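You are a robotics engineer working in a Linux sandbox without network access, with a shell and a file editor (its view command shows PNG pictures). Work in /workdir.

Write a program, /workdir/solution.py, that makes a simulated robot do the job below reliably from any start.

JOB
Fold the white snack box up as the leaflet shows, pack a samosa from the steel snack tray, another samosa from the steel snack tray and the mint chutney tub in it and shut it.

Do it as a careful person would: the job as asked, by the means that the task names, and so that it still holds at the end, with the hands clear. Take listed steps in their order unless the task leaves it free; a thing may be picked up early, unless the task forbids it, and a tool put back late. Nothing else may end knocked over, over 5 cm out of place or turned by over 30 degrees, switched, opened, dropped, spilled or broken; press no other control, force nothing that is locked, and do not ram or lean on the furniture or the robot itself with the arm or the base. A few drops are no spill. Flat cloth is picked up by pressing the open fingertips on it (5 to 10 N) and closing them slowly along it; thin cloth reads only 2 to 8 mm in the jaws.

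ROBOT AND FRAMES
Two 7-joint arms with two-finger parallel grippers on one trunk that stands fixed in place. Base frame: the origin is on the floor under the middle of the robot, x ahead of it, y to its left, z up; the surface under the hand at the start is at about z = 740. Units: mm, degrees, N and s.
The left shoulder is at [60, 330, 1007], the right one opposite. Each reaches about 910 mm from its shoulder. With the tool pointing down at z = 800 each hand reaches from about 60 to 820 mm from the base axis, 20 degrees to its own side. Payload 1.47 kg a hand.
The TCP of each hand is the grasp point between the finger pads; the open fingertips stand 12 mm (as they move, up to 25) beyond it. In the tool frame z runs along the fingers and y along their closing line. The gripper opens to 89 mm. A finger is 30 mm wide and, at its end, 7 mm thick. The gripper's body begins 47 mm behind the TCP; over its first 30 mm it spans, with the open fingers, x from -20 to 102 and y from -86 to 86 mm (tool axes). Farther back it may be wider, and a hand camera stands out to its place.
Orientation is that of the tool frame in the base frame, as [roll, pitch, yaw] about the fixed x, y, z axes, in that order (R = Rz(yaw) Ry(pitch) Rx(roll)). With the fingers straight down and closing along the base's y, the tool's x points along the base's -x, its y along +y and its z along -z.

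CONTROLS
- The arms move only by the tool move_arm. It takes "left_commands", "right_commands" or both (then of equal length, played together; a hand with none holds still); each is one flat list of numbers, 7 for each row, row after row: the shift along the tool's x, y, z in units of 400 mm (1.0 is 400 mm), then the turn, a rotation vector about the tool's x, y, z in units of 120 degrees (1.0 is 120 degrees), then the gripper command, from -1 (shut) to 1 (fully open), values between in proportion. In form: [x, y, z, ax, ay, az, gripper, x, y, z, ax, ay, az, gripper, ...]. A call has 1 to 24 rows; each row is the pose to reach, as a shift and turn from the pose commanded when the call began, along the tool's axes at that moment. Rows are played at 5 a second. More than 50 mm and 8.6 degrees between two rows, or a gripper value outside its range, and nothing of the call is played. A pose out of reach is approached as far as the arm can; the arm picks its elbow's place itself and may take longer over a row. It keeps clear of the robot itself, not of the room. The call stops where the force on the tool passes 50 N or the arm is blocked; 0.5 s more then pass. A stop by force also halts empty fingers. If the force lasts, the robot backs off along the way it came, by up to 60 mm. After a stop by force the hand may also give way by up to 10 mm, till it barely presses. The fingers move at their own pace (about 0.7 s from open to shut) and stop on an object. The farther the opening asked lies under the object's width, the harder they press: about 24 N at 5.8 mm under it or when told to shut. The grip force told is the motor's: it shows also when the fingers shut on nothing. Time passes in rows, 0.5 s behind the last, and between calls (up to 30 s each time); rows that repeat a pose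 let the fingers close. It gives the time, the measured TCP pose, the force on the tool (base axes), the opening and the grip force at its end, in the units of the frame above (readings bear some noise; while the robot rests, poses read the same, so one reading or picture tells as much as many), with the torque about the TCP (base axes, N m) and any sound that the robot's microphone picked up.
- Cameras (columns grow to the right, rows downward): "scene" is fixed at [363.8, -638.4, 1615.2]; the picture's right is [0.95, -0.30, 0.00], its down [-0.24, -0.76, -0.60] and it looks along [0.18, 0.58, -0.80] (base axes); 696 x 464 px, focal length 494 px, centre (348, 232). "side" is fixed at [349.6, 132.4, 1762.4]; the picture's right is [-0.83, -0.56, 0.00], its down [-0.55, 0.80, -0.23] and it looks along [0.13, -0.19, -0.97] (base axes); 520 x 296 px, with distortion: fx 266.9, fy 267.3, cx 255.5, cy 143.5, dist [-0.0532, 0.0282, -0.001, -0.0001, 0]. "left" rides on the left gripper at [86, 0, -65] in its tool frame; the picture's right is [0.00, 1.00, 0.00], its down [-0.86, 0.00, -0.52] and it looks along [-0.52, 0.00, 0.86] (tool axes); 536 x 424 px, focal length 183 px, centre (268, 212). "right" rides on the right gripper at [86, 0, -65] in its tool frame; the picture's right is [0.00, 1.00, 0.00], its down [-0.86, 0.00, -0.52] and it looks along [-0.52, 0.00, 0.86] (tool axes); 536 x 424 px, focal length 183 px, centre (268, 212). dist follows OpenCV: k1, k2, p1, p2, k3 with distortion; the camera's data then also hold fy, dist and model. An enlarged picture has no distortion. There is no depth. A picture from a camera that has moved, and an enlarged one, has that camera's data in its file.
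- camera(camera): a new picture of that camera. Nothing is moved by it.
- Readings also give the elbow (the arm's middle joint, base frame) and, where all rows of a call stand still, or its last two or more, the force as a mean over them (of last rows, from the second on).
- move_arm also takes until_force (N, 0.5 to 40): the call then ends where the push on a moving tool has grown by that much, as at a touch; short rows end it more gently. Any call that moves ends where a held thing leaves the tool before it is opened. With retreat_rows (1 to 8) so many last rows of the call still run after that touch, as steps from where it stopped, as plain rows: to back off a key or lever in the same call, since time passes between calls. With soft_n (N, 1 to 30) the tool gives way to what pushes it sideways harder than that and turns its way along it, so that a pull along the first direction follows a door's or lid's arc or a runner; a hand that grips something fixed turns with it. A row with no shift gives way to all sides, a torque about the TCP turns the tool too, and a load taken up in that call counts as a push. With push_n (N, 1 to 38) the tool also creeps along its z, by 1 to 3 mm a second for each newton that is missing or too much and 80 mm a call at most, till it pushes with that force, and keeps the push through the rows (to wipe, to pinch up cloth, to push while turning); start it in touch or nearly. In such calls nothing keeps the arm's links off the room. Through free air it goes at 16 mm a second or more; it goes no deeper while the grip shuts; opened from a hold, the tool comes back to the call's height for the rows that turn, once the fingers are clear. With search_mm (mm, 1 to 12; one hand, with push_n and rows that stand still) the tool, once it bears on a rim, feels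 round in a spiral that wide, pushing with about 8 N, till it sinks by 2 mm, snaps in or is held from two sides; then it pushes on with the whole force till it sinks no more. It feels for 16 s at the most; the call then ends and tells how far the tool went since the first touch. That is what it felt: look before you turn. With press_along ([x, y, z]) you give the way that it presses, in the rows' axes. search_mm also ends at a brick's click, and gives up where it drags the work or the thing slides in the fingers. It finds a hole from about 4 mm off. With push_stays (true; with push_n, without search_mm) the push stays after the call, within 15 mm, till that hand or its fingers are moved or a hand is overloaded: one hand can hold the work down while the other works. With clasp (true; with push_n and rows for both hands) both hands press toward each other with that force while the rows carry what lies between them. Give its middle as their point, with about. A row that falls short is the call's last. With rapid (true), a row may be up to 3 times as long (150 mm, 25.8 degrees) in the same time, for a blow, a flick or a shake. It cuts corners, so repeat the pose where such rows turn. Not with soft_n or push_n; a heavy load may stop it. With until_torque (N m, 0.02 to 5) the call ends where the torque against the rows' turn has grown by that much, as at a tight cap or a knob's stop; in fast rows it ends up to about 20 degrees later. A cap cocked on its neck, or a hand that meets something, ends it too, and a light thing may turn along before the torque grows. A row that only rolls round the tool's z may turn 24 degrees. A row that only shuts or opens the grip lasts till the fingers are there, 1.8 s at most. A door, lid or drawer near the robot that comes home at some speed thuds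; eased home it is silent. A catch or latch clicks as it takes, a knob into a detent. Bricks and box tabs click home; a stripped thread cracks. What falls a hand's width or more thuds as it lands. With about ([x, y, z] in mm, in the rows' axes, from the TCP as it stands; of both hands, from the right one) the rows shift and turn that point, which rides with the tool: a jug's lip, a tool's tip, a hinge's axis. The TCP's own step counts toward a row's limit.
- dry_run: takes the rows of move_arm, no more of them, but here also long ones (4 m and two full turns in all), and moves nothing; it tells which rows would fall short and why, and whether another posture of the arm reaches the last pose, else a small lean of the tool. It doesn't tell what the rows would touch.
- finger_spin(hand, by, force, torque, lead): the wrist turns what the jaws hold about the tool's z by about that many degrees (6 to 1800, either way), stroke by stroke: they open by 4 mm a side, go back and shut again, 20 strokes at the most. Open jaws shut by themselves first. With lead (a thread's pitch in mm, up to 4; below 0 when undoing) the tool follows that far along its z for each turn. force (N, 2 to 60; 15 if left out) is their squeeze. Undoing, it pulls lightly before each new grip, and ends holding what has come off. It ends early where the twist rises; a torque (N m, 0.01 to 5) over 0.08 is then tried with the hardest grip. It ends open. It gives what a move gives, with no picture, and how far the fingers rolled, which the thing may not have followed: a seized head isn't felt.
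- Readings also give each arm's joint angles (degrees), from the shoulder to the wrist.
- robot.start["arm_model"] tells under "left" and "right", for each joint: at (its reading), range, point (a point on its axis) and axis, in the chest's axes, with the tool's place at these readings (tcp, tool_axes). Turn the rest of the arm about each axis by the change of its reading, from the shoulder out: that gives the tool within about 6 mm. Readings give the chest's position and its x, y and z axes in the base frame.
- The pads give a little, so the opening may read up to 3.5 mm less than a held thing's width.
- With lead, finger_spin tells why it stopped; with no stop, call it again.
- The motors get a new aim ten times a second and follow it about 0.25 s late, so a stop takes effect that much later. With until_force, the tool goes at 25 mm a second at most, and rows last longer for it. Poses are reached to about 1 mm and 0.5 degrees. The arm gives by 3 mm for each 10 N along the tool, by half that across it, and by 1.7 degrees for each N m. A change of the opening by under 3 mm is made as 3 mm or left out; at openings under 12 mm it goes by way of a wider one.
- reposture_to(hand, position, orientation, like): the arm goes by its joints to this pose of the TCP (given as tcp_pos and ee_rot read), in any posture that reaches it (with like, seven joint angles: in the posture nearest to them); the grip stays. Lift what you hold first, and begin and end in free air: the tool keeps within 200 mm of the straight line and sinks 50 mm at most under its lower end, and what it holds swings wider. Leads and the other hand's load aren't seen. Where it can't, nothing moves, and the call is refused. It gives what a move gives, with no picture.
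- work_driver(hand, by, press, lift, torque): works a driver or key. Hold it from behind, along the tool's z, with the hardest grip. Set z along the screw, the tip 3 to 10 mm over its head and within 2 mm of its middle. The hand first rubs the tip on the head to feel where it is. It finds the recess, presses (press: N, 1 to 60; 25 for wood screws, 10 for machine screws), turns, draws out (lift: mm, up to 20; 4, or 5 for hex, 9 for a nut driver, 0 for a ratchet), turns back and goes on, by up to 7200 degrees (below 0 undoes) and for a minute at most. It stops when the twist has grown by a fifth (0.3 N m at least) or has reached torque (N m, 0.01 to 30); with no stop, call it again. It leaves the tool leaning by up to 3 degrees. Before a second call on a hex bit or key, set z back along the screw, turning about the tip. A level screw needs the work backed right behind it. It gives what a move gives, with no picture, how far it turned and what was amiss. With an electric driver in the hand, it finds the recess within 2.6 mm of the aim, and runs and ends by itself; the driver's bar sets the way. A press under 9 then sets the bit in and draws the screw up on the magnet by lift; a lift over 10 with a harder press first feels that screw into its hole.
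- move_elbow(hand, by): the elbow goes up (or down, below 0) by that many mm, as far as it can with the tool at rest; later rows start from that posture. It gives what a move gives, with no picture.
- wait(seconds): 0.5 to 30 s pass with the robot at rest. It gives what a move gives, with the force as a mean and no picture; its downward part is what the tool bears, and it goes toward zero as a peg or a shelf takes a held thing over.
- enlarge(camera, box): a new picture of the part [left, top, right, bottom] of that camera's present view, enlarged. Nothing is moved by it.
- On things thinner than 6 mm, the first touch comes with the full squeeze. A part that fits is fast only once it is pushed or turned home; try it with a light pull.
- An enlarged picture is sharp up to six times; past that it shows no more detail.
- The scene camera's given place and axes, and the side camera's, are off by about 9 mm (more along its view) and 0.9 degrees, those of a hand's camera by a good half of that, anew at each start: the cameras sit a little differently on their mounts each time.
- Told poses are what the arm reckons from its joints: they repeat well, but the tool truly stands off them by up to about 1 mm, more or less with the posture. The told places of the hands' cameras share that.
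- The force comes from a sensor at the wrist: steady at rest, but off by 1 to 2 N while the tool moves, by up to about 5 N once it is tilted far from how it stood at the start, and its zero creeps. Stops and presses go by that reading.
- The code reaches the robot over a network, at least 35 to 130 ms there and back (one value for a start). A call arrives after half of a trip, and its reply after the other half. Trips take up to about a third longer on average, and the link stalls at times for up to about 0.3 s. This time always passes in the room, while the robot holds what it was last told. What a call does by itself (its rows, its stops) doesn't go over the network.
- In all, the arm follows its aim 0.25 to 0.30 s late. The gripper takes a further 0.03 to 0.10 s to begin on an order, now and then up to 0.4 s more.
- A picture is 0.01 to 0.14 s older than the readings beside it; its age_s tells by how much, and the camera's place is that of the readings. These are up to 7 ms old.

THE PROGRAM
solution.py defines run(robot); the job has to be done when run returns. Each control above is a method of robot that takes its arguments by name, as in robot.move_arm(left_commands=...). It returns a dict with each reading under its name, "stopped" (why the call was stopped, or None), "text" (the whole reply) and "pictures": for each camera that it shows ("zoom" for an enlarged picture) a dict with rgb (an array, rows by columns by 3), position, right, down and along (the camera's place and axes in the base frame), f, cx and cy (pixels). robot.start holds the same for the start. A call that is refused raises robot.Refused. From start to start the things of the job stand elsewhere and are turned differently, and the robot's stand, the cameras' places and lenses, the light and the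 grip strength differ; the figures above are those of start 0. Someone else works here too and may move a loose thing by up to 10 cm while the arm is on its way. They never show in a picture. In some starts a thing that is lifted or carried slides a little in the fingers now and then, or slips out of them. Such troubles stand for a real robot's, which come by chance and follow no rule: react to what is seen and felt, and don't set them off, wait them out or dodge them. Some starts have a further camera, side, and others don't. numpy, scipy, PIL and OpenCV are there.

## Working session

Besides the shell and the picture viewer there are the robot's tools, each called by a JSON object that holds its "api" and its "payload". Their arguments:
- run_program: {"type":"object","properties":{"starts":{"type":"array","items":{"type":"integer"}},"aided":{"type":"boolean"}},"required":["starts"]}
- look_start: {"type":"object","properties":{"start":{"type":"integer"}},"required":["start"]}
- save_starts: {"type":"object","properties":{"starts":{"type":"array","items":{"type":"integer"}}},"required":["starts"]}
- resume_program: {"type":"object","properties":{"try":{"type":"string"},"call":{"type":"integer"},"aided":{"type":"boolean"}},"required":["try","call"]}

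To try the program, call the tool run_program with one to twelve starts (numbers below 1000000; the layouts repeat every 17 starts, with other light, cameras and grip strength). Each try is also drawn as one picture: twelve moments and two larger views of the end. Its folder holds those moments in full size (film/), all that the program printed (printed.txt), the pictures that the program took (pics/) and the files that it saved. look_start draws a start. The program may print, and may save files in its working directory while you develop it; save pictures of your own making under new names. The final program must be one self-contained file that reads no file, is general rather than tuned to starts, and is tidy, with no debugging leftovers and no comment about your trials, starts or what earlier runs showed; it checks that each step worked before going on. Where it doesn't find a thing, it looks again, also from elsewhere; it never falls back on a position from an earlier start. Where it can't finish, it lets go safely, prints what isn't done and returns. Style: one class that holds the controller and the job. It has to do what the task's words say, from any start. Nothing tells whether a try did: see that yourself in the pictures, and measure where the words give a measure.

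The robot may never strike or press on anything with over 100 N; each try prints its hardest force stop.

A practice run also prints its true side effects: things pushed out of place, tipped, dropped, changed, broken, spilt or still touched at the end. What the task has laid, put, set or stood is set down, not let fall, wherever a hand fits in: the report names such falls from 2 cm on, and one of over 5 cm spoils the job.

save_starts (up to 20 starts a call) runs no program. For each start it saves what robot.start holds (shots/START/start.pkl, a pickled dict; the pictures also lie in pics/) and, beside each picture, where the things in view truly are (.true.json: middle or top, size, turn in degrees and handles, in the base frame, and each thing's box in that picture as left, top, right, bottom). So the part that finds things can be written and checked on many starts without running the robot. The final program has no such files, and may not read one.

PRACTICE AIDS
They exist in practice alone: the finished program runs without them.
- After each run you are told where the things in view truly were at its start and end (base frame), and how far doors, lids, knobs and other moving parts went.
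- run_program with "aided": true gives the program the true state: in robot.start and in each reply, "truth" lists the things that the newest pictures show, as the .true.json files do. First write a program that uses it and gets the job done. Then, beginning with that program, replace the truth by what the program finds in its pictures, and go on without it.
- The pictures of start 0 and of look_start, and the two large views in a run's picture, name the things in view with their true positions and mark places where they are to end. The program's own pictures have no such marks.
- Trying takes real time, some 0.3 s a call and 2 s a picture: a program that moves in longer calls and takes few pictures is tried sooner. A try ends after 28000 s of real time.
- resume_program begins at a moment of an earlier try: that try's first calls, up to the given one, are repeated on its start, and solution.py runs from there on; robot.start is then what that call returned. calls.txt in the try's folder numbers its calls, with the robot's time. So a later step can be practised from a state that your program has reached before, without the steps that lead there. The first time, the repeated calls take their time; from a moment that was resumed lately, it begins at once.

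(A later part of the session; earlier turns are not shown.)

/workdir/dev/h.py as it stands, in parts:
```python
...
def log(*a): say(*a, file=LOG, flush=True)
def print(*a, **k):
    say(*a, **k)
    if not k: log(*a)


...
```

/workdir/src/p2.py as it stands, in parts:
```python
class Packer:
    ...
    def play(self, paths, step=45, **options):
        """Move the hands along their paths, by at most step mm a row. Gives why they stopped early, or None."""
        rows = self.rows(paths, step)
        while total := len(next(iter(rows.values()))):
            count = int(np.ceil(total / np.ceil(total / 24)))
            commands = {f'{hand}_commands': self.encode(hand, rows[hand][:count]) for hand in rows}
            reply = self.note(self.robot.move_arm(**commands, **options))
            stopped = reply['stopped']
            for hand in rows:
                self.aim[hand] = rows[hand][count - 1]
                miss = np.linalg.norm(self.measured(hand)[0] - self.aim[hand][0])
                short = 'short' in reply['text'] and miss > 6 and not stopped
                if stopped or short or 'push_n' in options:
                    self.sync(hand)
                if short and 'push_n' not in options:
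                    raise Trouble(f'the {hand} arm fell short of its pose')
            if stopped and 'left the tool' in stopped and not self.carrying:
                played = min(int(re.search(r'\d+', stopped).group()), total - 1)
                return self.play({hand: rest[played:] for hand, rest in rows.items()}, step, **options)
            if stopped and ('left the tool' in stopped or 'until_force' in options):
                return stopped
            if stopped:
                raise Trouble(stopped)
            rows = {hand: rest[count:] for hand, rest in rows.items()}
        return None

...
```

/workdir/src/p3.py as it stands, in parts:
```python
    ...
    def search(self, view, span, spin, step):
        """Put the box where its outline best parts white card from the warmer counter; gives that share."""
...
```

{"api": "run_program", "payload": {"starts": [52,60,56,62,54,59,57,65], "aided": true}}

```text
start 52: the program ran to its end; ended at 822 s after 406 calls; force stops 0; side effects: none; picture: runs/074_start52/film.png
truly, at the start (base frame, mm): white snack box middle [440.0, -240.0, 741.0], turned 180.0 degrees; samosa middle [380.0, 48.0, 754.0], turned -49.0 degrees; white snack box inside top [440.0, -242.0, 742.0], turned 180.0 degrees; samosa middle [447.0, 98.0, 754.0], turned 1.0 degrees; mint chutney tub middle [524.0, 142.0, 756.0], turned -57.0 degrees; steel snack tray middle [449.0, 92.0, 746.0], turned -57.0 degrees; white snack box back wall middle [440.0, -348.0, 741.0], turned to -0.0 degrees (shut 90.0, open 0.0); white snack box right side middle [316.0, -240.0, 741.0], turned to -0.0 degrees (shut 90.0, open 0.0); white snack box left side middle [564.0, -241.0, 741.0], turned to 0.0 degrees (shut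 90.0, open 0.0); white snack box front wall middle [440.0, -133.0, 741.0], turned to -0.0 degrees (shut 90.0, open 0.0); white snack box inner wall middle [440.0, -72.0, 741.0], turned to -0.0 degrees (shut 90.0, open 0.0); white snack box right back ear middle [316.0, -347.0, 741.0], turned to 0.0 degrees (shut 90.0, open 0.0); white snack box left back ear middle [563.0, -347.0, 741.0], turned to 0.0 degrees (shut 90.0, open 0.0); white snack box wall top middle [440.0, -102.0, 741.0], turned to -0.0 degrees (shut 90.0, open 0.0); white snack box right front ear middle [316.0, -133.0, 741.0], turned to -0.0 degrees (shut 90.0, open 0.0); white snack box left front ear middle [564.0, -134.0, 741.0], turned to -0.0 degrees (shut 90.0, open 0.0)
truly, at the end (base frame, mm): white snack box middle [512.0, -110.0, 741.0], turned 161.0 degrees; samosa middle [462.0, -107.0, 752.0], turned -18.0 degrees; white snack box inside top [511.0, -111.0, 742.0], turned 161.0 degrees; samosa middle [549.0, -138.0, 752.0], turned -19.0 degrees; mint chutney tub middle [520.0, -88.0, 754.0], turned -76.0 degrees; white snack box wall top middle [536.0, -36.0, 797.0], turned to 87.2 degrees (shut 90.0, open 0.0); white snack box front wall middle [537.0, -34.0, 769.0], turned to 89.5 degrees (shut 90.0, open 0.0); white snack box inner wall middle [535.0, -39.0, 770.0], turned to 92.0 degrees (shut 90.0, open 0.0); white snack box lid flap middle [534.0, -42.0, 770.0], turned to 86.7 degrees (shut 90.0, open 0.0); white snack box right front ear middle [473.0, -15.0, 769.0], turned to 89.6 degrees (shut 90.0, open 0.0); white snack box left front ear middle [600.0, -58.0, 769.0], turned to 89.6 degrees (shut 90.0, open 0.0); white snack box lid middle [510.0, -115.0, 795.0], turned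 to 93.2 degrees (shut 90.0, open 0.0); white snack box right lid wing middle [425.0, -83.0, 773.0], turned to 94.7 degrees (shut 90.0, open 0.0); white snack box left lid wing middle [597.0, -141.0, 773.0], turned to 95.3 degrees (shut 90.0, open 0.0); white snack box right side middle [421.0, -79.0, 769.0], turned to 90.4 degrees (shut 90.0, open 0.0); white snack box left side middle [603.0, -141.0, 769.0], turned to 89.8 degrees (shut 90.0, open 0.0)
truly, parts that move: white snack box back wall turns from 90 (shut) to 0 (open) degrees: -0 at the start, -0.2 to 90.4 on the way, 87.9 at the end; white snack box right side turns from 90 (shut) to 0 (open) degrees: -0 at the start, -0 to 156 on the way, 90.4 at the end; white snack box left side turns from 90 (shut) to 0 (open) degrees: 0 at the start, 0 to 157.9 on the way, 89.8 at the end; white snack box front wall turns from 90 (shut) to 0 (open) degrees: -0 at the start, -0.1 to 90.5 on the way, 89.5 at the end; white snack box inner wall turns from 90 (shut) to 0 (open) degrees: -0 at the start, -0 to 138.3 on the way, 92 at the end; white snack box right back ear turns from 90 (shut) to 0 (open) degrees: 0 at the start, -52.9 to 155 on the way, 89.5 at the end; white snack box left back ear turns from 90 (shut) to 0 (open) degrees: 0 at the start, -59.5 to 157.2 on the way, 89.5 at the end; white snack box wall top turns from 90 (shut) to 0 (open) degrees: -0 at the start, -0 to 90.1 on the way, 87.2 at the end
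The box is folded, packed and shut.
END 822.0 || front:90 top:87 inn:92 back:88 lid:93 flap:87 NS:90 NW:95 NBE:90 NFE:90 FS:90 FW:95 FBE:90 FFE:90 @512,-110,161

start 60: the program ran to its end; ended at 888 s after 413 calls; force stops 0; side effects: none; picture: runs/074_start60/film.png
truly, at the start (base frame, mm): white snack box middle [550.0, -69.0, 741.0], turned 152.0 degrees; samosa middle [470.0, 167.0, 756.0], turned -78.0 degrees; white snack box inside top [549.0, -70.0, 742.0], turned 152.0 degrees; samosa middle [553.0, 178.0, 756.0], turned -28.0 degrees; mint chutney tub middle [642.0, 178.0, 757.0], turned -86.0 degrees; white snack box right back ear middle [391.0, -105.0, 741.0], turned to 0.0 degrees (shut 90.0, open 0.0); white snack box back wall middle [499.0, -164.0, 741.0], turned to -0.0 degrees (shut 90.0, open 0.0); white snack box right lid wing middle [348.0, -205.0, 741.0], turned to 0.0 degrees (shut 90.0, open 0.0); white snack box lid middle [450.0, -256.0, 741.0], turned to 0.0 degrees (shut 90.0, open 0.0); white snack box right side middle [440.0, -11.0, 741.0], turned to 0.1 degrees (shut 90.0, open 0.0); steel snack tray middle [552.0, 172.0, 747.0], turned -86.0 degrees; white snack box left back ear middle [609.0, -221.0, 741.0], turned to -0.0 degrees (shut 90.0, open 0.0); white snack box left lid wing middle [550.0, -313.0, 741.0], turned to -0.0 degrees (shut 90.0, open 0.0); white snack box right front ear middle [491.0, 83.0, 741.0], turned to 0.0 degrees (shut 90.0, open 0.0); white snack box lid flap middle [403.0, -344.0, 741.0], turned to -0.0 degrees (shut 90.0, open 0.0); white snack box left side middle [659.0, -127.0, 741.0], turned to -0.0 degrees (shut 90.0, open 0.0)
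truly, at the end (base frame, mm): white snack box middle [492.0, -105.0, 741.0], turned -165.0 degrees; samosa middle [451.0, -129.0, 752.0], turned 15.0 degrees; white snack box inside top [493.0, -106.0, 742.0], turned -165.0 degrees; samosa middle [541.0, -106.0, 752.0], turned 14.0 degrees; mint chutney tub middle [486.0, -81.0, 754.0], turned -71.0 degrees; white snack box wall top middle [473.0, -30.0, 797.0], turned to 86.5 degrees (shut 90.0, open 0.0); white snack box lid flap middle [474.0, -36.0, 773.0], turned to 87.9 degrees (shut 90.0, open 0.0); white snack box front wall middle [472.0, -28.0, 769.0], turned to 89.5 degrees (shut 90.0, open 0.0); white snack box inner wall middle [473.0, -33.0, 770.0], turned to 92.8 degrees (shut 90.0, open 0.0); white snack box left front ear middle [537.0, -14.0, 768.0], turned to 89.6 degrees (shut 90.0, open 0.0); white snack box right front ear middle [408.0, -47.0, 769.0], turned to 89.6 degrees (shut 90.0, open 0.0); white snack box lid middle [494.0, -111.0, 797.0], turned to 92.0 degrees (shut 90.0, open 0.0); white snack box left lid wing middle [581.0, -84.0, 775.0], turned to 94.7 degrees (shut 90.0, open 0.0); white snack box right lid wing middle [405.0, -130.0, 775.0], turned to 95.0 degrees (shut 90.0, open 0.0); white snack box left side middle [585.0, -81.0, 769.0], turned to 90.6 degrees (shut 90.0, open 0.0); white snack box right side middle [399.0, -130.0, 769.0], turned to 89.9 degrees (shut 90.0, open 0.0)
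truly, parts that move: white snack box right back ear turns from 90 (shut) to 0 (open) degrees: 0 at the start, -48 to 153.9 on the way, 89.5 at the end; white snack box back wall turns from 90 (shut) to 0 (open) degrees: -0 at the start, -0.2 to 90.4 on the way, 87.9 at the end; white snack box right lid wing turns from 90 (shut) to 0 (open) degrees: 0 at the start, 0 to 162.4 on the way, 95 at the end; white snack box lid turns from 90 (shut) to 0 (open) degrees: 0 at the start, -0.8 to 92.8 on the way, 92 at the end; white snack box right side turns from 90 (shut) to 0 (open) degrees: 0.1 at the start, -0 to 154.7 on the way, 89.9 at the end; white snack box left back ear turns from 90 (shut) to 0 (open) degrees: -0 at the start, -55.1 to 154.8 on the way, 89.6 at the end; white snack box left lid wing turns from 90 (shut) to 0 (open) degrees: -0 at the start, -0 to 162.2 on the way, 94.7 at the end; white snack box right front ear turns from 90 (shut) to 0 (open) degrees: 0 at the start, -48 to 152.2 on the way, 89.6 at the end
The box is folded, packed and shut.
END 888.2 || front:90 top:86 inn:93 back:88 lid:92 flap:88 NS:90 NW:95 NBE:90 NFE:90 FS:91 FW:95 FBE:90 FFE:90 @492,-105,195

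start 56: the program ran to its end; ended at 929 s after 436 calls; force stops 0; side effects: none; picture: runs/074_start56/film.png
truly, at the start (base frame, mm): white snack box middle [509.0, -240.0, 741.0], turned -20.0 degrees; samosa middle [543.0, 192.0, 754.0], turned -46.0 degrees; white snack box inside top [509.0, -238.0, 742.0], turned -20.0 degrees; samosa middle [461.0, 208.0, 754.0], turned -96.0 degrees; mint chutney tub middle [627.0, 165.0, 756.0], turned -104.0 degrees; white snack box left back ear middle [429.0, -97.0, 741.0], turned to 0.0 degrees (shut 90.0, open 0.0); white snack box left side middle [392.0, -197.0, 741.0], turned to 0.0 degrees (shut 90.0, open 0.0); steel snack tray middle [540.0, 187.0, 746.0], turned -104.0 degrees; white snack box left lid wing middle [475.0, 2.0, 741.0], turned to 0.0 degrees (shut 90.0, open 0.0); white snack box left front ear middle [356.0, -297.0, 741.0], turned to -0.0 degrees (shut 90.0, open 0.0); white snack box back wall middle [545.0, -138.0, 741.0], turned to -0.0 degrees (shut 90.0, open 0.0); white snack box lid middle [581.0, -41.0, 741.0], turned to 0.0 degrees (shut 90.0, open 0.0); white snack box front wall middle [472.0, -341.0, 741.0], turned to -0.0 degrees (shut 90.0, open 0.0); white snack box wall top middle [461.0, -369.0, 741.0], turned to 0.0 degrees (shut 90.0, open 0.0); white snack box lid flap middle [615.0, 53.0, 741.0], turned to -0.0 degrees (shut 90.0, open 0.0); white snack box inner wall middle [451.0, -397.0, 741.0], turned to 0.0 degrees (shut 90.0, open 0.0)
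truly, at the end (base frame, mm): white snack box middle [520.0, -101.0, 741.0], turned -167.0 degrees; samosa middle [476.0, -124.0, 752.0], turned 14.0 degrees; white snack box inside top [520.0, -102.0, 742.0], turned -167.0 degrees; samosa middle [575.0, -114.0, 752.0], turned -108.0 degrees; mint chutney tub middle [515.0, -78.0, 754.0], turned -77.0 degrees; white snack box wall top middle [503.0, -25.0, 797.0], turned to 90.7 degrees (shut 90.0, open 0.0); white snack box lid flap middle [505.0, -32.0, 774.0], turned to 88.0 degrees (shut 90.0, open 0.0); white snack box front wall middle [503.0, -23.0, 769.0], turned to 89.5 degrees (shut 90.0, open 0.0); white snack box inner wall middle [504.0, -28.0, 769.0], turned to 88.5 degrees (shut 90.0, open 0.0); white snack box right front ear middle [438.0, -40.0, 769.0], turned to 89.6 degrees (shut 90.0, open 0.0); white snack box left front ear middle [568.0, -11.0, 769.0], turned to 89.6 degrees (shut 90.0, open 0.0); white snack box lid middle [521.0, -107.0, 797.0], turned to 91.9 degrees (shut 90.0, open 0.0); white snack box right lid wing middle [432.0, -122.0, 775.0], turned to 95.3 degrees (shut 90.0, open 0.0); white snack box left lid wing middle [609.0, -83.0, 775.0], turned to 95.4 degrees (shut 90.0, open 0.0); white snack box right side middle [426.0, -122.0, 769.0], turned to 90.0 degrees (shut 90.0, open 0.0); white snack box left side middle [614.0, -80.0, 769.0], turned to 90.1 degrees (shut 90.0, open 0.0)
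truly, parts that move: white snack box left back ear turns from 90 (shut) to 0 (open) degrees: 0 at the start, -64.2 to 155 on the way, 89.5 at the end; white snack box left side turns from 90 (shut) to 0 (open) degrees: 0 at the start, -0.1 to 159.3 on the way, 90.1 at the end; white snack box left lid wing turns from 90 (shut) to 0 (open) degrees: 0 at the start, 0 to 164 on the way, 95.4 at the end; white snack box left front ear turns from 90 (shut) to 0 (open) degrees: -0 at the start, -64.2 to 153.9 on the way, 89.6 at the end; white snack box back wall turns from 90 (shut) to 0 (open) degrees: -0 at the start, -0.2 to 90.4 on the way, 87.9 at the end; white snack box lid turns from 90 (shut) to 0 (open) degrees: 0 at the start, -0.9 to 92.4 on the way, 91.9 at the end; white snack box front wall turns from 90 (shut) to 0 (open) degrees: -0 at the start, -0.1 to 90.5 on the way, 89.5 at the end; white snack box wall top turns from 90 (shut) to 0 (open) degrees: 0 at the start, -0.6 to 92.1 on the way, 90.7 at the end
The box is folded, packed and shut.
END 929.1 || front:90 top:91 inn:88 back:88 lid:92 flap:88 NS:90 NW:95 NBE:90 NFE:90 FS:90 FW:95 FBE:90 FFE:90 @520,-101,553

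start 62: the program ran to its end; ended at 869 s after 436 calls; force stops 0; side effects: none; picture: runs/074_start62/film.png
truly, at the start (base frame, mm): white snack box middle [422.0, -239.0, 741.0], turned -151.0 degrees; samosa middle [312.0, 59.0, 754.0], turned -81.0 degrees; white snack box inside top [423.0, -240.0, 742.0], turned -151.0 degrees; samosa middle [396.0, 64.0, 754.0], turned -31.0 degrees; mint chutney tub middle [484.0, 59.0, 756.0], turned -89.0 degrees; steel snack tray middle [394.0, 59.0, 746.0], turned -89.0 degrees; white snack box back wall middle [474.0, -333.0, 741.0], turned to -0.0 degrees (shut 90.0, open 0.0); white snack box lid middle [524.0, -424.0, 741.0], turned to 0.0 degrees (shut 90.0, open 0.0); white snack box left back ear middle [582.0, -273.0, 741.0], turned to 0.0 degrees (shut 90.0, open 0.0); white snack box right back ear middle [365.0, -392.0, 741.0], turned to 0.0 degrees (shut 90.0, open 0.0); white snack box left lid wing middle [626.0, -373.0, 741.0], turned to 0.0 degrees (shut 90.0, open 0.0); white snack box right lid wing middle [425.0, -483.0, 741.0], turned to 0.0 degrees (shut 90.0, open 0.0); white snack box left side middle [531.0, -179.0, 741.0], turned to 0.0 degrees (shut 90.0, open 0.0); white snack box right side middle [313.0, -298.0, 741.0], turned to -0.0 degrees (shut 90.0, open 0.0); white snack box lid flap middle [572.0, -512.0, 741.0], turned to -0.0 degrees (shut 90.0, open 0.0); white snack box left front ear middle [479.0, -86.0, 741.0], turned to -0.0 degrees (shut 90.0, open 0.0)
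truly, at the end (base frame, mm): white snack box middle [472.0, -149.0, 741.0], turned 172.0 degrees; samosa middle [421.0, -155.0, 752.0], turned -8.0 degrees; white snack box inside top [472.0, -150.0, 742.0], turned 172.0 degrees; samosa middle [513.0, -169.0, 752.0], turned -7.0 degrees; mint chutney tub middle [476.0, -124.0, 754.0], turned -68.0 degrees; white snack box wall top middle [483.0, -72.0, 797.0], turned to 87.0 degrees (shut 90.0, open 0.0); white snack box front wall middle [483.0, -70.0, 769.0], turned to 89.5 degrees (shut 90.0, open 0.0); white snack box lid flap middle [482.0, -78.0, 772.0], turned to 87.4 degrees (shut 90.0, open 0.0); white snack box inner wall middle [482.0, -75.0, 770.0], turned to 92.2 degrees (shut 90.0, open 0.0); white snack box right front ear middle [417.0, -63.0, 769.0], turned to 89.6 degrees (shut 90.0, open 0.0); white snack box left front ear middle [549.0, -81.0, 769.0], turned to 89.6 degrees (shut 90.0, open 0.0); white snack box lid middle [471.0, -154.0, 796.0], turned to 92.5 degrees (shut 90.0, open 0.0); white snack box right lid wing middle [382.0, -138.0, 775.0], turned to 95.5 degrees (shut 90.0, open 0.0); white snack box left lid wing middle [561.0, -163.0, 775.0], turned to 95.3 degrees (shut 90.0, open 0.0); steel snack tray middle [394.0, 58.0, 746.0], turned -89.0 degrees; white snack box right side middle [377.0, -135.0, 769.0], turned to 90.0 degrees (shut 90.0, open 0.0)
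truly, parts that move: white snack box back wall turns from 90 (shut) to 0 (open) degrees: -0 at the start, -0.5 to 90.4 on the way, 87.9 at the end; white snack box lid turns from 90 (shut) to 0 (open) degrees: 0 at the start, -2.1 to 92.5 on the way, 92.5 at the end; white snack box left back ear turns from 90 (shut) to 0 (open) degrees: 0 at the start, -61.1 to 153.8 on the way, 89.5 at the end; white snack box right back ear turns from 90 (shut) to 0 (open) degrees: 0 at the start, -57 to 154 on the way, 89.5 at the end; white snack box left lid wing turns from 90 (shut) to 0 (open) degrees: 0 at the start, 0 to 163.9 on the way, 95.3 at the end; white snack box right lid wing turns from 90 (shut) to 0 (open) degrees: 0 at the start, 0 to 163.2 on the way, 95.5 at the end; white snack box left side turns from 90 (shut) to 0 (open) degrees: 0 at the start, 0 to 158.4 on the way, 90.1 at the end; white snack box right side turns from 90 (shut) to 0 (open) degrees: -0 at the start, -0 to 157 on the way, 90 at the end
The box is folded, packed and shut.
END 868.7 || front:90 top:87 inn:92 back:88 lid:92 flap:87 NS:90 NW:96 NBE:90 NFE:90 FS:90 FW:95 FBE:90 FFE:90 @472,-149,172

start 54: the program ran to its end; ended at 785 s after 381 calls; force stops 0; side effects: none; picture: runs/074_start54/film.png
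truly, at the start (base frame, mm): white snack box middle [382.0, -186.0, 741.0], turned -174.0 degrees; samosa middle [564.0, 197.0, 754.0], turned 92.0 degrees; white snack box inside top [382.0, -187.0, 742.0], turned -174.0 degrees; samosa middle [615.0, 130.0, 754.0], turned 42.0 degrees; mint chutney tub middle [520.0, 274.0, 756.0], turned 34.0 degrees; white snack box left side middle [506.0, -173.0, 741.0], turned to 0.0 degrees (shut 90.0, open 0.0); white snack box left front ear middle [494.0, -67.0, 741.0], turned to -0.0 degrees (shut 90.0, open 0.0); white snack box front wall middle [371.0, -79.0, 741.0], turned to -0.0 degrees (shut 90.0, open 0.0); white snack box wall top middle [368.0, -49.0, 741.0], turned to -0.0 degrees (shut 90.0, open 0.0); white snack box inner wall middle [364.0, -19.0, 741.0], turned to -0.0 degrees (shut 90.0, open 0.0); white snack box left back ear middle [517.0, -279.0, 741.0], turned to 0.0 degrees (shut 90.0, open 0.0); white snack box back wall middle [394.0, -293.0, 741.0], turned to -0.0 degrees (shut 90.0, open 0.0); snack box leaflet middle [708.0, -205.0, 873.0], turned -101.0 degrees; white snack box right side middle [259.0, -199.0, 741.0], turned to -0.0 degrees (shut 90.0, open 0.0); white snack box right front ear middle [248.0, -93.0, 741.0], turned to -0.0 degrees (shut 90.0, open 0.0); steel snack tray middle [570.0, 199.0, 746.0], turned 34.0 degrees
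truly, at the end (base frame, mm): white snack box middle [391.0, -179.0, 741.0], turned -175.0 degrees; samosa middle [338.0, -208.0, 752.0], turned 124.0 degrees; white snack box inside top [391.0, -180.0, 742.0], turned -175.0 degrees; samosa middle [437.0, -190.0, 752.0], turned 4.0 degrees; mint chutney tub middle [387.0, -154.0, 754.0], turned 68.0 degrees; white snack box wall top middle [384.0, -102.0, 797.0], turned to 91.2 degrees (shut 90.0, open 0.0); white snack box lid flap middle [385.0, -108.0, 773.0], turned to 87.7 degrees (shut 90.0, open 0.0); white snack box front wall middle [384.0, -100.0, 769.0], turned to 89.5 degrees (shut 90.0, open 0.0); white snack box inner wall middle [384.0, -105.0, 769.0], turned to 88.0 degrees (shut 90.0, open 0.0); white snack box left front ear middle [451.0, -96.0, 769.0], turned to 89.6 degrees (shut 90.0, open 0.0); white snack box right front ear middle [317.0, -108.0, 769.0], turned to 89.6 degrees (shut 90.0, open 0.0); white snack box lid middle [391.0, -185.0, 797.0], turned to 92.2 degrees (shut 90.0, open 0.0); white snack box left lid wing middle [481.0, -173.0, 775.0], turned to 95.1 degrees (shut 90.0, open 0.0); white snack box left side middle [486.0, -171.0, 769.0], turned to 89.5 degrees (shut 90.0, open 0.0); white snack box right side middle [295.0, -187.0, 769.0], turned to 89.5 degrees (shut 90.0, open 0.0); white snack box back wall middle [397.0, -260.0, 769.0], turned to 87.9 degrees (shut 90.0, open 0.0)
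truly, parts that move: white snack box left side turns from 90 (shut) to 0 (open) degrees: 0 at the start, 0 to 158.3 on the way, 89.5 at the end; white snack box left front ear turns from 90 (shut) to 0 (open) degrees: -0 at the start, -60.7 to 155 on the way, 89.6 at the end; white snack box front wall turns from 90 (shut) to 0 (open) degrees: -0 at the start, -0.1 to 90.5 on the way, 89.5 at the end; white snack box wall top turns from 90 (shut) to 0 (open) degrees: -0 at the start, -0 to 92.8 on the way, 91.2 at the end; white snack box inner wall turns from 90 (shut) to 0 (open) degrees: -0 at the start, -0 to 139.4 on the way, 88 at the end; white snack box left back ear turns from 90 (shut) to 0 (open) degrees: 0 at the start, -60.7 to 153.6 on the way, 89.5 at the end; white snack box back wall turns from 90 (shut) to 0 (open) degrees: -0 at the start, -0.2 to 90.4 on the way, 87.9 at the end; white snack box right side turns from 90 (shut) to 0 (open) degrees: -0 at the start, -0 to 156.2 on the way, 89.5 at the end
The box is folded, packed and shut.
END 785.1 || front:90 top:91 inn:88 back:88 lid:92 flap:88 NS:90 NW:95 NBE:90 NFE:90 FS:90 FW:95 FBE:90 FFE:90 @391,-179,185

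start 59: the program ran to its end; ended at 754 s after 367 calls; force stops 0; side effects: none; picture: runs/074_start59/film.png
truly, at the start (base frame, mm): white snack box middle [407.0, -139.0, 741.0], turned 172.0 degrees; samosa middle [629.0, 284.0, 754.0], turned -180.0 degrees; white snack box inside top [407.0, -140.0, 742.0], turned 172.0 degrees; samosa middle [623.0, 200.0, 754.0], turned -130.0 degrees; mint chutney tub middle [605.0, 114.0, 756.0], turned 172.0 degrees; steel snack tray middle [617.0, 203.0, 746.0], turned 172.0 degrees; roti cloth middle [506.0, 531.0, 753.0], its own corners [[430.0, 536.0, 741.0], [506.0, 578.0, 741.0], [632.0, 582.0, 741.0], [519.0, 481.0, 741.0]], 30% lying open; white snack box left side middle [530.0, -155.0, 741.0], turned to 0.0 degrees (shut 90.0, open 0.0); white snack box front wall middle [422.0, -32.0, 741.0], turned to -0.0 degrees (shut 90.0, open 0.0); white snack box left front ear middle [544.0, -50.0, 741.0], turned to -0.0 degrees (shut 90.0, open 0.0); white snack box wall top middle [426.0, -2.0, 741.0], turned to -0.0 degrees (shut 90.0, open 0.0); white snack box back wall middle [393.0, -245.0, 741.0], turned to -0.0 degrees (shut 90.0, open 0.0); white snack box left back ear middle [516.0, -261.0, 741.0], turned to 0.0 degrees (shut 90.0, open 0.0); white snack box inner wall middle [430.0, 28.0, 741.0], turned to -0.0 degrees (shut 90.0, open 0.0); white snack box right side middle [284.0, -122.0, 741.0], turned to 0.0 degrees (shut 90.0, open 0.0); white snack box right front ear middle [299.0, -16.0, 741.0], turned to -0.0 degrees (shut 90.0, open 0.0)
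truly, at the end (base frame, mm): white snack box middle [421.0, -152.0, 741.0], turned -179.0 degrees; samosa middle [368.0, -177.0, 752.0], turned 121.0 degrees; samosa middle [474.0, -175.0, 752.0], turned -119.0 degrees; mint chutney tub middle [419.0, -127.0, 754.0], turned -127.0 degrees; white snack box wall top middle [420.0, -74.0, 797.0], turned to 90.1 degrees (shut 90.0, open 0.0); white snack box lid flap middle [421.0, -80.0, 774.0], turned to 88.0 degrees (shut 90.0, open 0.0); white snack box front wall middle [420.0, -72.0, 769.0], turned to 89.5 degrees (shut 90.0, open 0.0); white snack box inner wall middle [421.0, -77.0, 769.0], turned to 89.2 degrees (shut 90.0, open 0.0); white snack box left front ear middle [487.0, -74.0, 769.0], turned to 89.6 degrees (shut 90.0, open 0.0); white snack box right front ear middle [354.0, -75.0, 769.0], turned to 89.6 degrees (shut 90.0, open 0.0); white snack box lid middle [421.0, -157.0, 797.0], turned to 91.8 degrees (shut 90.0, open 0.0); white snack box left lid wing middle [512.0, -152.0, 776.0], turned to 96.0 degrees (shut 90.0, open 0.0); white snack box right lid wing middle [331.0, -154.0, 776.0], turned to 96.2 degrees (shut 90.0, open 0.0); white snack box left side middle [518.0, -151.0, 769.0], turned to 89.4 degrees (shut 90.0, open 0.0); white snack box right side middle [325.0, -153.0, 769.0], turned to 90.0 degrees (shut 90.0, open 0.0); white snack box back wall middle [422.0, -232.0, 769.0], turned to 87.9 degrees (shut 90.0, open 0.0)
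truly, parts that move: white snack box left side turns from 90 (shut) to 0 (open) degrees: 0 at the start, 0 to 157.7 on the way, 89.4 at the end; white snack box front wall turns from 90 (shut) to 0 (open) degrees: -0 at the start, -0.1 to 90.5 on the way, 89.5 at the end; white snack box left front ear turns from 90 (shut) to 0 (open) degrees: -0 at the start, -58.7 to 154.3 on the way, 89.6 at the end; white snack box wall top turns from 90 (shut) to 0 (open) degrees: -0 at the start, -0 to 91.3 on the way, 90.1 at the end; white snack box back wall turns from 90 (shut) to 0 (open) degrees: -0 at the start, -0.2 to 90.4 on the way, 87.9 at the end; white snack box left back ear turns from 90 (shut) to 0 (open) degrees: 0 at the start, -58.6 to 153.8 on the way, 89.5 at the end; white snack box inner wall turns from 90 (shut) to 0 (open) degrees: -0 at the start, -0 to 138.3 on the way, 89.2 at the end; white snack box right side turns from 90 (shut) to 0 (open) degrees: 0 at the start, 0 to 156 on the way, 90 at the end
The box is folded, packed and shut.
END 753.6 || front:90 top:90 inn:89 back:88 lid:92 flap:88 NS:90 NW:96 NBE:90 NFE:90 FS:89 FW:96 FBE:90 FFE:90 @421,-152,181

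start 57: the program ran to its end; ended at 793 s after 375 calls; force stops 0; side effects: none; picture: runs/074_start57/film.png
truly, at the start (base frame, mm): white snack box middle [595.0, -82.0, 741.0], turned -174.0 degrees; samosa middle [689.0, 252.0, 754.0], turned -131.0 degrees; white snack box inside top [595.0, -83.0, 742.0], turned -174.0 degrees; samosa middle [748.0, 193.0, 754.0], turned -81.0 degrees; mint chutney tub middle [803.0, 123.0, 756.0], turned -139.0 degrees; white snack box right side middle [472.0, -94.0, 741.0], turned to -0.0 degrees (shut 90.0, open 0.0); white snack box right back ear middle [482.0, -200.0, 741.0], turned to 0.0 degrees (shut 90.0, open 0.0); white snack box right front ear middle [462.0, 12.0, 741.0], turned to -0.0 degrees (shut 90.0, open 0.0); white snack box inner wall middle [579.0, 85.0, 741.0], turned to -0.0 degrees (shut 90.0, open 0.0); white snack box back wall middle [606.0, -190.0, 741.0], turned to -0.0 degrees (shut 90.0, open 0.0); white snack box wall top middle [582.0, 55.0, 741.0], turned to -0.0 degrees (shut 90.0, open 0.0); white snack box right lid wing middle [502.0, -308.0, 741.0], turned to 0.0 degrees (shut 90.0, open 0.0); white snack box front wall middle [585.0, 25.0, 741.0], turned to -0.0 degrees (shut 90.0, open 0.0); white snack box lid middle [616.0, -293.0, 741.0], turned to 0.0 degrees (shut 90.0, open 0.0); steel snack tray middle [743.0, 190.0, 746.0], turned -139.0 degrees; roti cloth middle [606.0, 531.0, 753.0], its own corners [[530.0, 536.0, 741.0], [606.0, 578.0, 741.0], [732.0, 582.0, 741.0], [619.0, 480.0, 741.0]], 30% lying open
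truly, at the end (base frame, mm): white snack box middle [535.0, -68.0, 741.0], turned -173.0 degrees; samosa middle [499.0, -100.0, 752.0], turned -113.0 degrees; white snack box inside top [535.0, -69.0, 742.0], turned -173.0 degrees; samosa middle [589.0, -87.0, 752.0], turned -113.0 degrees; mint chutney tub middle [529.0, -44.0, 754.0], turned -116.0 degrees; white snack box wall top middle [525.0, 9.0, 797.0], turned to 89.0 degrees (shut 90.0, open 0.0); white snack box front wall middle [525.0, 11.0, 769.0], turned to 89.5 degrees (shut 90.0, open 0.0); white snack box lid flap middle [526.0, 3.0, 772.0], turned to 87.4 degrees (shut 90.0, open 0.0); white snack box inner wall middle [525.0, 6.0, 770.0], turned to 90.2 degrees (shut 90.0, open 0.0); white snack box left front ear middle [591.0, 17.0, 769.0], turned to 89.6 degrees (shut 90.0, open 0.0); white snack box right front ear middle [459.0, 1.0, 769.0], turned to 89.6 degrees (shut 90.0, open 0.0); white snack box lid middle [535.0, -73.0, 796.0], turned to 92.6 degrees (shut 90.0, open 0.0); white snack box left lid wing middle [624.0, -59.0, 775.0], turned to 97.7 degrees (shut 90.0, open 0.0); white snack box right lid wing middle [445.0, -81.0, 774.0], turned to 95.0 degrees (shut 90.0, open 0.0); white snack box left side middle [630.0, -56.0, 769.0], turned to 89.5 degrees (shut 90.0, open 0.0); white snack box right side middle [439.0, -80.0, 769.0], turned to 90.4 degrees (shut 90.0, open 0.0)
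truly, parts that move: white snack box right side turns from 90 (shut) to 0 (open) degrees: -0 at the start, -0 to 155.2 on the way, 90.4 at the end; white snack box right back ear turns from 90 (shut) to 0 (open) degrees: 0 at the start, -50.1 to 154.1 on the way, 89.5 at the end; white snack box right front ear turns from 90 (shut) to 0 (open) degrees: -0 at the start, -50.1 to 154.1 on the way, 89.6 at the end; white snack box inner wall turns from 90 (shut) to 0 (open) degrees: -0 at the start, -0 to 136.9 on the way, 90.2 at the end; white snack box back wall turns from 90 (shut) to 0 (open) degrees: -0 at the start, -0.2 to 90.4 on the way, 87.9 at the end; white snack box wall top turns from 90 (shut) to 0 (open) degrees: -0 at the start, -0 to 89.7 on the way, 89 at the end; white snack box right lid wing turns from 90 (shut) to 0 (open) degrees: 0 at the start, 0 to 162.3 on the way, 95 at the end; white snack box front wall turns from 90 (shut) to 0 (open) degrees: -0 at the start, -0.1 to 90.5 on the way, 89.5 at the end
The box is folded, packed and shut.
END 792.8 || front:90 top:89 inn:90 back:88 lid:93 flap:87 NS:90 NW:95 NBE:90 NFE:90 FS:90 FW:98 FBE:90 FFE:90 @535,-68,187

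start 65: the program ran to its end; ended at 812 s after 371 calls; force stops 0; side effects: none; picture: runs/074_start65/film.png
truly, at the start (base frame, mm): white snack box middle [480.0, -107.0, 741.0], turned 143.0 degrees; samosa middle [617.0, 245.0, 754.0], turned -50.0 degrees; white snack box inside top [479.0, -108.0, 742.0], turned 143.0 degrees; samosa middle [535.0, 267.0, 754.0], turned -100.0 degrees; mint chutney tub middle [699.0, 213.0, 756.0], turned -108.0 degrees; white snack box front wall middle [545.0, -21.0, 741.0], turned to -0.0 degrees (shut 90.0, open 0.0); white snack box left side middle [579.0, -182.0, 741.0], turned to -0.0 degrees (shut 90.0, open 0.0); white snack box wall top middle [564.0, 3.0, 741.0], turned to -0.0 degrees (shut 90.0, open 0.0); white snack box back wall middle [415.0, -192.0, 741.0], turned to -0.0 degrees (shut 90.0, open 0.0); white snack box left front ear middle [643.0, -97.0, 741.0], turned to -0.0 degrees (shut 90.0, open 0.0); white snack box right side middle [381.0, -32.0, 741.0], turned to 0.0 degrees (shut 90.0, open 0.0); white snack box inner wall middle [582.0, 27.0, 741.0], turned to -0.0 degrees (shut 90.0, open 0.0); white snack box left back ear middle [514.0, -266.0, 741.0], turned to 0.0 degrees (shut 90.0, open 0.0); white snack box right front ear middle [446.0, 53.0, 741.0], turned to -0.0 degrees (shut 90.0, open 0.0); white snack box right back ear middle [317.0, -117.0, 741.0], turned to 0.0 degrees (shut 90.0, open 0.0); white snack box lid middle [352.0, -275.0, 741.0], turned to -0.0 degrees (shut 90.0, open 0.0)
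truly, at the end (base frame, mm): white snack box middle [481.0, -103.0, 741.0], turned 176.0 degrees; samosa middle [439.0, -126.0, 752.0], turned -124.0 degrees; white snack box inside top [480.0, -104.0, 742.0], turned 176.0 degrees; samosa middle [525.0, -121.0, 752.0], turned -5.0 degrees; mint chutney tub middle [483.0, -79.0, 754.0], turned -67.0 degrees; white snack box wall top middle [486.0, -26.0, 797.0], turned to 89.4 degrees (shut 90.0, open 0.0); white snack box lid flap middle [486.0, -32.0, 772.0], turned to 87.5 degrees (shut 90.0, open 0.0); white snack box front wall middle [487.0, -24.0, 769.0], turned to 89.5 degrees (shut 90.0, open 0.0); white snack box inner wall middle [486.0, -29.0, 769.0], turned to 89.8 degrees (shut 90.0, open 0.0); white snack box right front ear middle [420.0, -21.0, 769.0], turned to 89.6 degrees (shut 90.0, open 0.0); white snack box left front ear middle [553.0, -31.0, 769.0], turned to 89.6 degrees (shut 90.0, open 0.0); white snack box lid middle [480.0, -109.0, 797.0], turned to 92.4 degrees (shut 90.0, open 0.0); white snack box left lid wing middle [571.0, -112.0, 775.0], turned to 95.3 degrees (shut 90.0, open 0.0); white snack box right lid wing middle [390.0, -98.0, 775.0], turned to 95.1 degrees (shut 90.0, open 0.0); white snack box right side middle [385.0, -96.0, 769.0], turned to 90.1 degrees (shut 90.0, open 0.0); white snack box left side middle [576.0, -110.0, 769.0], turned to 90.2 degrees (shut 90.0, open 0.0)
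truly, parts that move: white snack box front wall turns from 90 (shut) to 0 (open) degrees: -0 at the start, -0.1 to 90.5 on the way, 89.5 at the end; white snack box left side turns from 90 (shut) to 0 (open) degrees: -0 at the start, -0 to 158.4 on the way, 90.2 at the end; white snack box wall top turns from 90 (shut) to 0 (open) degrees: -0 at the start, -0 to 90.9 on the way, 89.4 at the end; white snack box back wall turns from 90 (shut) to 0 (open) degrees: -0 at the start, -0.2 to 90.4 on the way, 87.9 at the end; white snack box left front ear turns from 90 (shut) to 0 (open) degrees: -0 at the start, -61.3 to 153.1 on the way, 89.6 at the end; white snack box right side turns from 90 (shut) to 0 (open) degrees: 0 at the start, 0 to 156.7 on the way, 90.1 at the end; white snack box inner wall turns from 90 (shut) to 0 (open) degrees: -0 at the start, -0 to 137.3 on the way, 89.8 at the end; white snack box left back ear turns from 90 (shut) to 0 (open) degrees: 0 at the start, -61.3 to 154.1 on the way, 89.5 at the end
The box is folded, packed and shut.
END 811.4 || front:90 top:89 inn:90 back:88 lid:92 flap:88 NS:90 NW:95 NBE:90 NFE:90 FS:90 FW:95 FBE:90 FFE:90 @481,-103,176
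```

```bash
cd /workdir/dev; cat > summ.py <<'E'
import sys,glob,re,os,numpy as np
for run in sorted(sum((glob.glob('/workdir/runs/'+p) for p in sys.argv[1:]),[])):
    T=open(run+'/trace.txt').read().splitlines(); L=open(run+'/log.txt').read()
    def n(p): return sum(bool(re.search(p,l)) for l in T)
    F=[(max([np.linalg.norm([float(x) for x in f.split()]) for f in re.findall(r'F\[([^\]]*)\]',l)] or [0]),l.split()[2]) for l in T]
    def mf(p): return max([max([np.linalg.norm([float(x) for x in f.split()]) for f in re.findall(r'F\[([^\]]*)\]',l)] or [0]) for l in T if re.search(p,l)] or [0])
    err=np.array([[float(x) for x in m.split()] for m in re.findall(r'^  #\d+ \d+s +\[([^\]]*)\]',L,re.M)] or [[0,0,0]])
    ang=[f'{a}:{b}({c})' for a,b,c in re.findall(r' (NS|FS|NW|FW|flap):(\d+)\(([-+]\d+)\)',L) if int(b)>5]
    print(os.path.basename(run)[4:],'drags',n(r'drag>travel'),'pull',n('pull>travel'),'pry',n(r'pry>press'),'bends',n(r' fold>travel'),'ears',n('turn_ear>travel'),'lock',n('lock_front>press'),'picks',n(r'pick>') or n(r'set_down')//2,'looks',n('reach_for>photograph'),
      'Fswing %.0f'%mf(r'swing_lid '),'FAILED',L.count('FAILED'),'maxerr',abs(err).max(axis=0),'heard',sorted(set(re.findall(r'heard: ?([a-z, ]*)',' '.join(T)))),' '.join(ang))
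E
python3 summ.py '074_*' | cut -c1-330
```

```text
start52 drags 6 pull 1 pry 7 bends 1 ears 4 lock 8 picks 3 looks 3 Fswing 2 FAILED 0 maxerr [2.  1.6 0.7] heard ['click, click '] NS:90(-0) FS:93(-0) FS:87(-1) flap:85(-2) FW:95(+1) NW:95(-0) FW:95(-4) FW:95(-4)
start54 drags 2 pull 0 pry 8 bends 1 ears 4 lock 8 picks 3 looks 6 Fswing 3 FAILED 0 maxerr [3.4 3.  0.5] heard ['click, click '] NS:90(+0) FS:93(+1) FS:90(+0) flap:85(-2) FW:95(+1) NW:95(+1) NS:90(+5) flap:88(-4)
start56 drags 12 pull 0 pry 7 bends 1 ears 4 lock 8 picks 3 looks 5 Fswing 3 FAILED 0 maxerr [1.7 2.7 0.7] heard ['click, click '] NS:90(-0) FS:94(-2) FS:88(-2) flap:86(-2) FW:96(+0) NW:96(+0) NS:90(+5) flap:88(-4)
start57 drags 2 pull 0 pry 7 bends 1 ears 4 lock 8 picks 3 looks 4 Fswing 2 FAILED 0 maxerr [2.6 2.9 1. ] heard ['click, click '] NS:92(+0) FS:93(+1) FS:90(+0) flap:85(-2) FW:98(+1) NW:95(+0) NS:90(+6) FW:98(+5) flap:87(-5)
start59 drags 2 pull 0 pry 7 bends 0 ears 4 lock 8 picks 3 looks 3 Fswing 2 FAILED 0 maxerr [3.9 1.5 0.6] heard ['click, click '] NS:90(+0) FS:93(-2) flap:86(-2) FW:96(+1) NW:96(+0) NS:90(+5) flap:88(-5)
start60 drags 6 pull 1 pry 8 bends 1 ears 4 lock 8 picks 3 looks 3 Fswing 2 FAILED 0 maxerr [3.8 4.9 0.6] heard ['click, click '] NS:91(+0) FS:93(+1) FS:88(+1) flap:85(-2) FW:95(+1) NW:95(+0) flap:88(-6)
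start62 drags 4 pull 1 pry 11 bends 2 ears 4 lock 8 picks 3 looks 3 Fswing 3 FAILED 0 maxerr [2.6 5.  0.7] heard ['click, click '] NS:93(-0) NS:90(-0) FS:93(+1) FS:87(+1) flap:85(-2) FW:95(+1) NW:96(+0) NS:90(+5) flap:87(-5)
start65 drags 4 pull 0 pry 6 bends 2 ears 4 lock 8 picks 3 looks 3 Fswing 3 FAILED 0 maxerr [1.4 3.5 0.8] heard ['click, click '] NS:92(+1) NS:88(+1) FS:93(+1) FS:88(+1) flap:85(-2) FW:96(+1) NW:95(-0) flap:88(-5)
```

View /workdir/runs/074_start60/film.png

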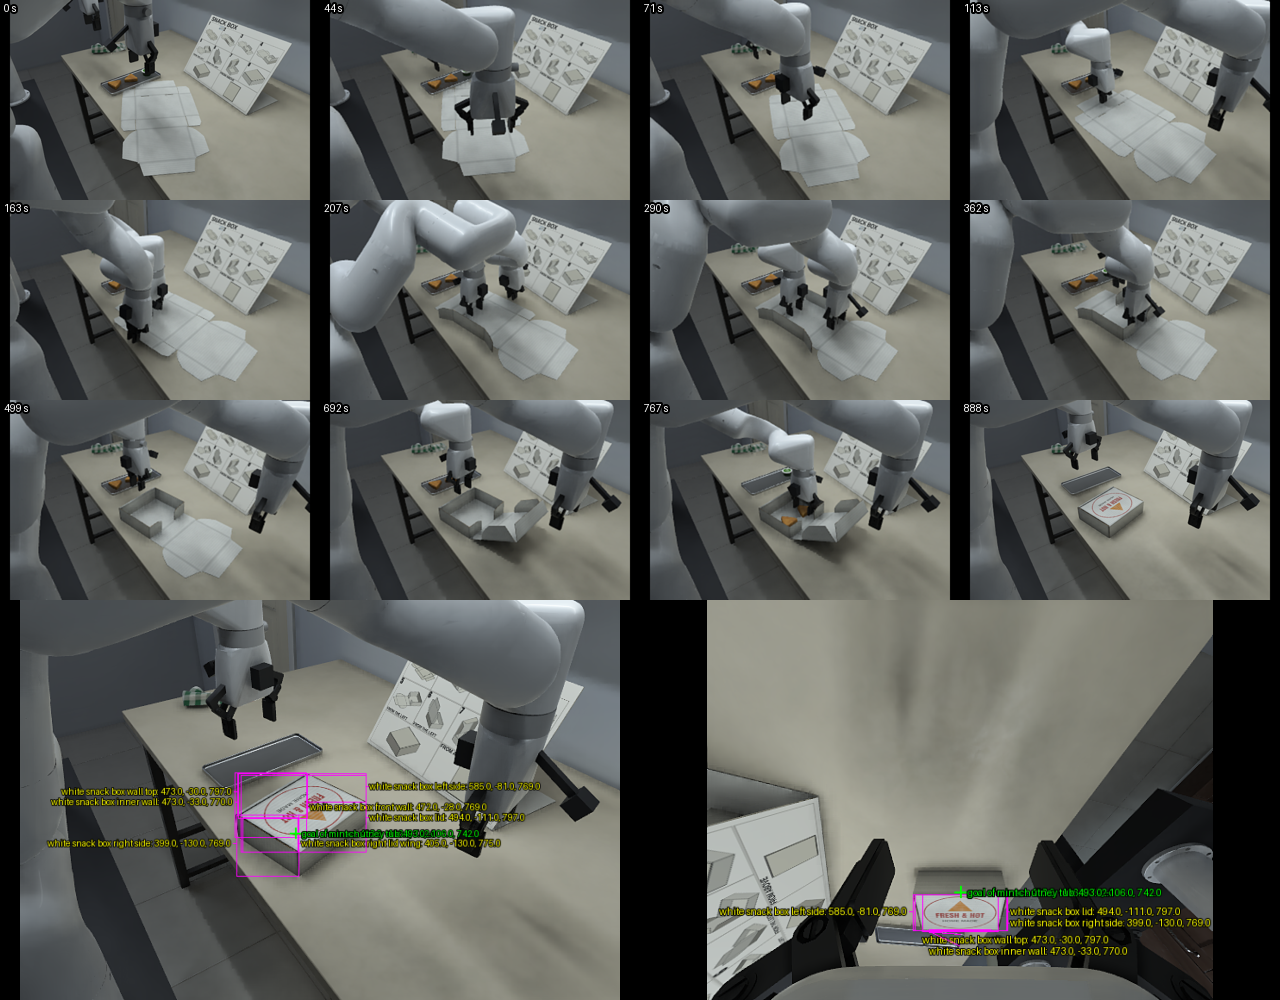

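```bash
cd /workdir; ls v pics | head -60; grep -h lock_front runs/074_start57/trace.txt | sed 's/move_arm//; s/| r [^|]*|/|/; s/NS.*//; s/fold_front>//' | cut -c1-200
```

```text
pics:

v:
a.png
b.png
scenes0.png
scenes1.png
scenes2.png
top0.png
top1.png
169 373s lock_front  | l [  0.6 -77.3  29.7] F[0.8 2.5 0.6] w12.5/1 j[-58.  83.] || front:90 top:44 inn:128 
170 374s lock_front  | l [  0.5 -77.1  23. ] F[-0.3  2.1  1.4] w12.5/0 j[-57.  83.] || front:90 top:45 inn:128 
171 376s lock_front>press  | l [  0.6 -77.7  19.1] F[1.3 0.6 7.8] w12.0/1 j[-56.  83.] || front:90 top:47 inn:127 
172 378s lock_front>press  | l [  0.5 -76.8  18.4] F[ 2.7  0.2 11. ] w12.0/1 j[-56.  83.] || front:90 top:52 inn:123 
173 380s lock_front>press  | l [  0.6 -78.5  18.3] F[ 4.1 -0.5 12.8] w6.5/28 j[-56.  83.] || front:90 top:55 inn:125 
174 382s lock_front>press  | l [  0.3 -78.6  18.1] F[ 5.  -3.  21.1] w6.5/28 j[-56.  83.] || front:90 top:56 inn:124 
175 384s lock_front>press  | l [  0.2 -78.5  17.7] F[ 5.7 -4.4 21.9] w6.5/28 j[-56.  82.] || front:90 top:58 inn:122 
176 386s lock_front>press  | l [ -0.  -76.6  15.9] F[ 5.8 -3.4 26.4] w10.3/0 j[-55.  82.] || front:90 top:72 inn:104 
177 388s lock_front>press  | l [ -0.4 -78.3  15.2] F[ 5.6 -4.9 34.1] w6.7/28 j[-55.  82.] || front:90 top:85 inn:95 
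178 390s lock_front>press  | l [ -0.6 -76.8  14.9] F[ 5.4 -3.8 28.2] w9.1/1 j[-55.  82.] || front:90 top:90 inn:90 
179 391s lock_front  | l [ -0.9 -77.5  16.2] F[-0.2  0.4 10. ] w30.5/0 j[-56.  82.] || front:90 top:90 inn:90 
180 392s lock_front>rise>settle  | l [  2.3 -76.9  77.5] F[0.1 0.8 0.1] w30.5/0 j[-63.  79.] || front:90 top:90 inn:90 
181 393s lock_front>rise>settle  | l [ -0.4 -76.   92.3] F[-0.2  1.5  0. ] w30.5/0 j[-64.  77.] || front:90 top:90 inn:90 
```

```bash
cd /workdir; grep -l enlarge runs/00*/calls.txt | head; ls runs/002*/pics | head -20; for s in 34 36 41 44 45 47; do grep -c "lock_front>press" runs/073_start$s/trace.txt; done | xargs; for s in 52 54 56 59 60 62 65; do grep "lock_front>press" runs/074_start$s/trace.txt | grep -o "top:[0-9]*" | xargs; done
```

```text
runs/002_start2/calls.txt
runs/003_start16/calls.txt
000_left.json
000_left.png
000_right.json
000_right.png
000_scene.json
000_scene.png
000_side.json
000_side.png
001_zoom.json
001_zoom.png
002_zoom.json
002_zoom.png
003_zoom.json
003_zoom.png
004_zoom.json
004_zoom.png
005_zoom.json
005_zoom.png
006_zoom.json
006_zoom.png
8 8 8 8 8 8
top:46 top:50 top:54 top:55 top:58 top:72 top:84 top:90
top:47 top:53 top:56 top:56 top:58 top:72 top:78 top:93
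top:49 top:52 top:55 top:56 top:58 top:72 top:78 top:92
top:47 top:53 top:56 top:57 top:59 top:72 top:84 top:91
top:48 top:52 top:55 top:56 top:57 top:72 top:82 top:89
top:47 top:50 top:54 top:55 top:58 top:72 top:82 top:90
top:46 top:50 top:54 top:55 top:57 top:72 top:80 top:91
```

```bash
cd /workdir; python3 - <<'E'
import cv2,glob,numpy as np
fs=sorted(glob.glob('runs/002_start2/pics/*zoom.png'))+sorted(glob.glob('runs/003_start16/pics/*zoom.png'))
print([(f[-12:],cv2.imread(f).shape[:2]) for f in fs])
cv2.imwrite('v/a.png',cv2.imread(fs[0]))
E
```

```text
[('001_zoom.png', (464, 696)), ('002_zoom.png', (464, 696)), ('003_zoom.png', (464, 696)), ('004_zoom.png', (464, 696)), ('005_zoom.png', (464, 696)), ('006_zoom.png', (464, 696)), ('007_zoom.png', (464, 696)), ('008_zoom.png', (464, 696)), ('003_zoom.png', (424, 536)), ('006_zoom.png', (424, 536)), ('010_zoom.png', (424, 536)), ('016_zoom.png', (424, 536)), ('019_zoom.png', (424, 536)), ('022_zoom.png', (424, 536)), ('027_zoom.png', (424, 536)), ('030_zoom.png', (424, 536))]
```

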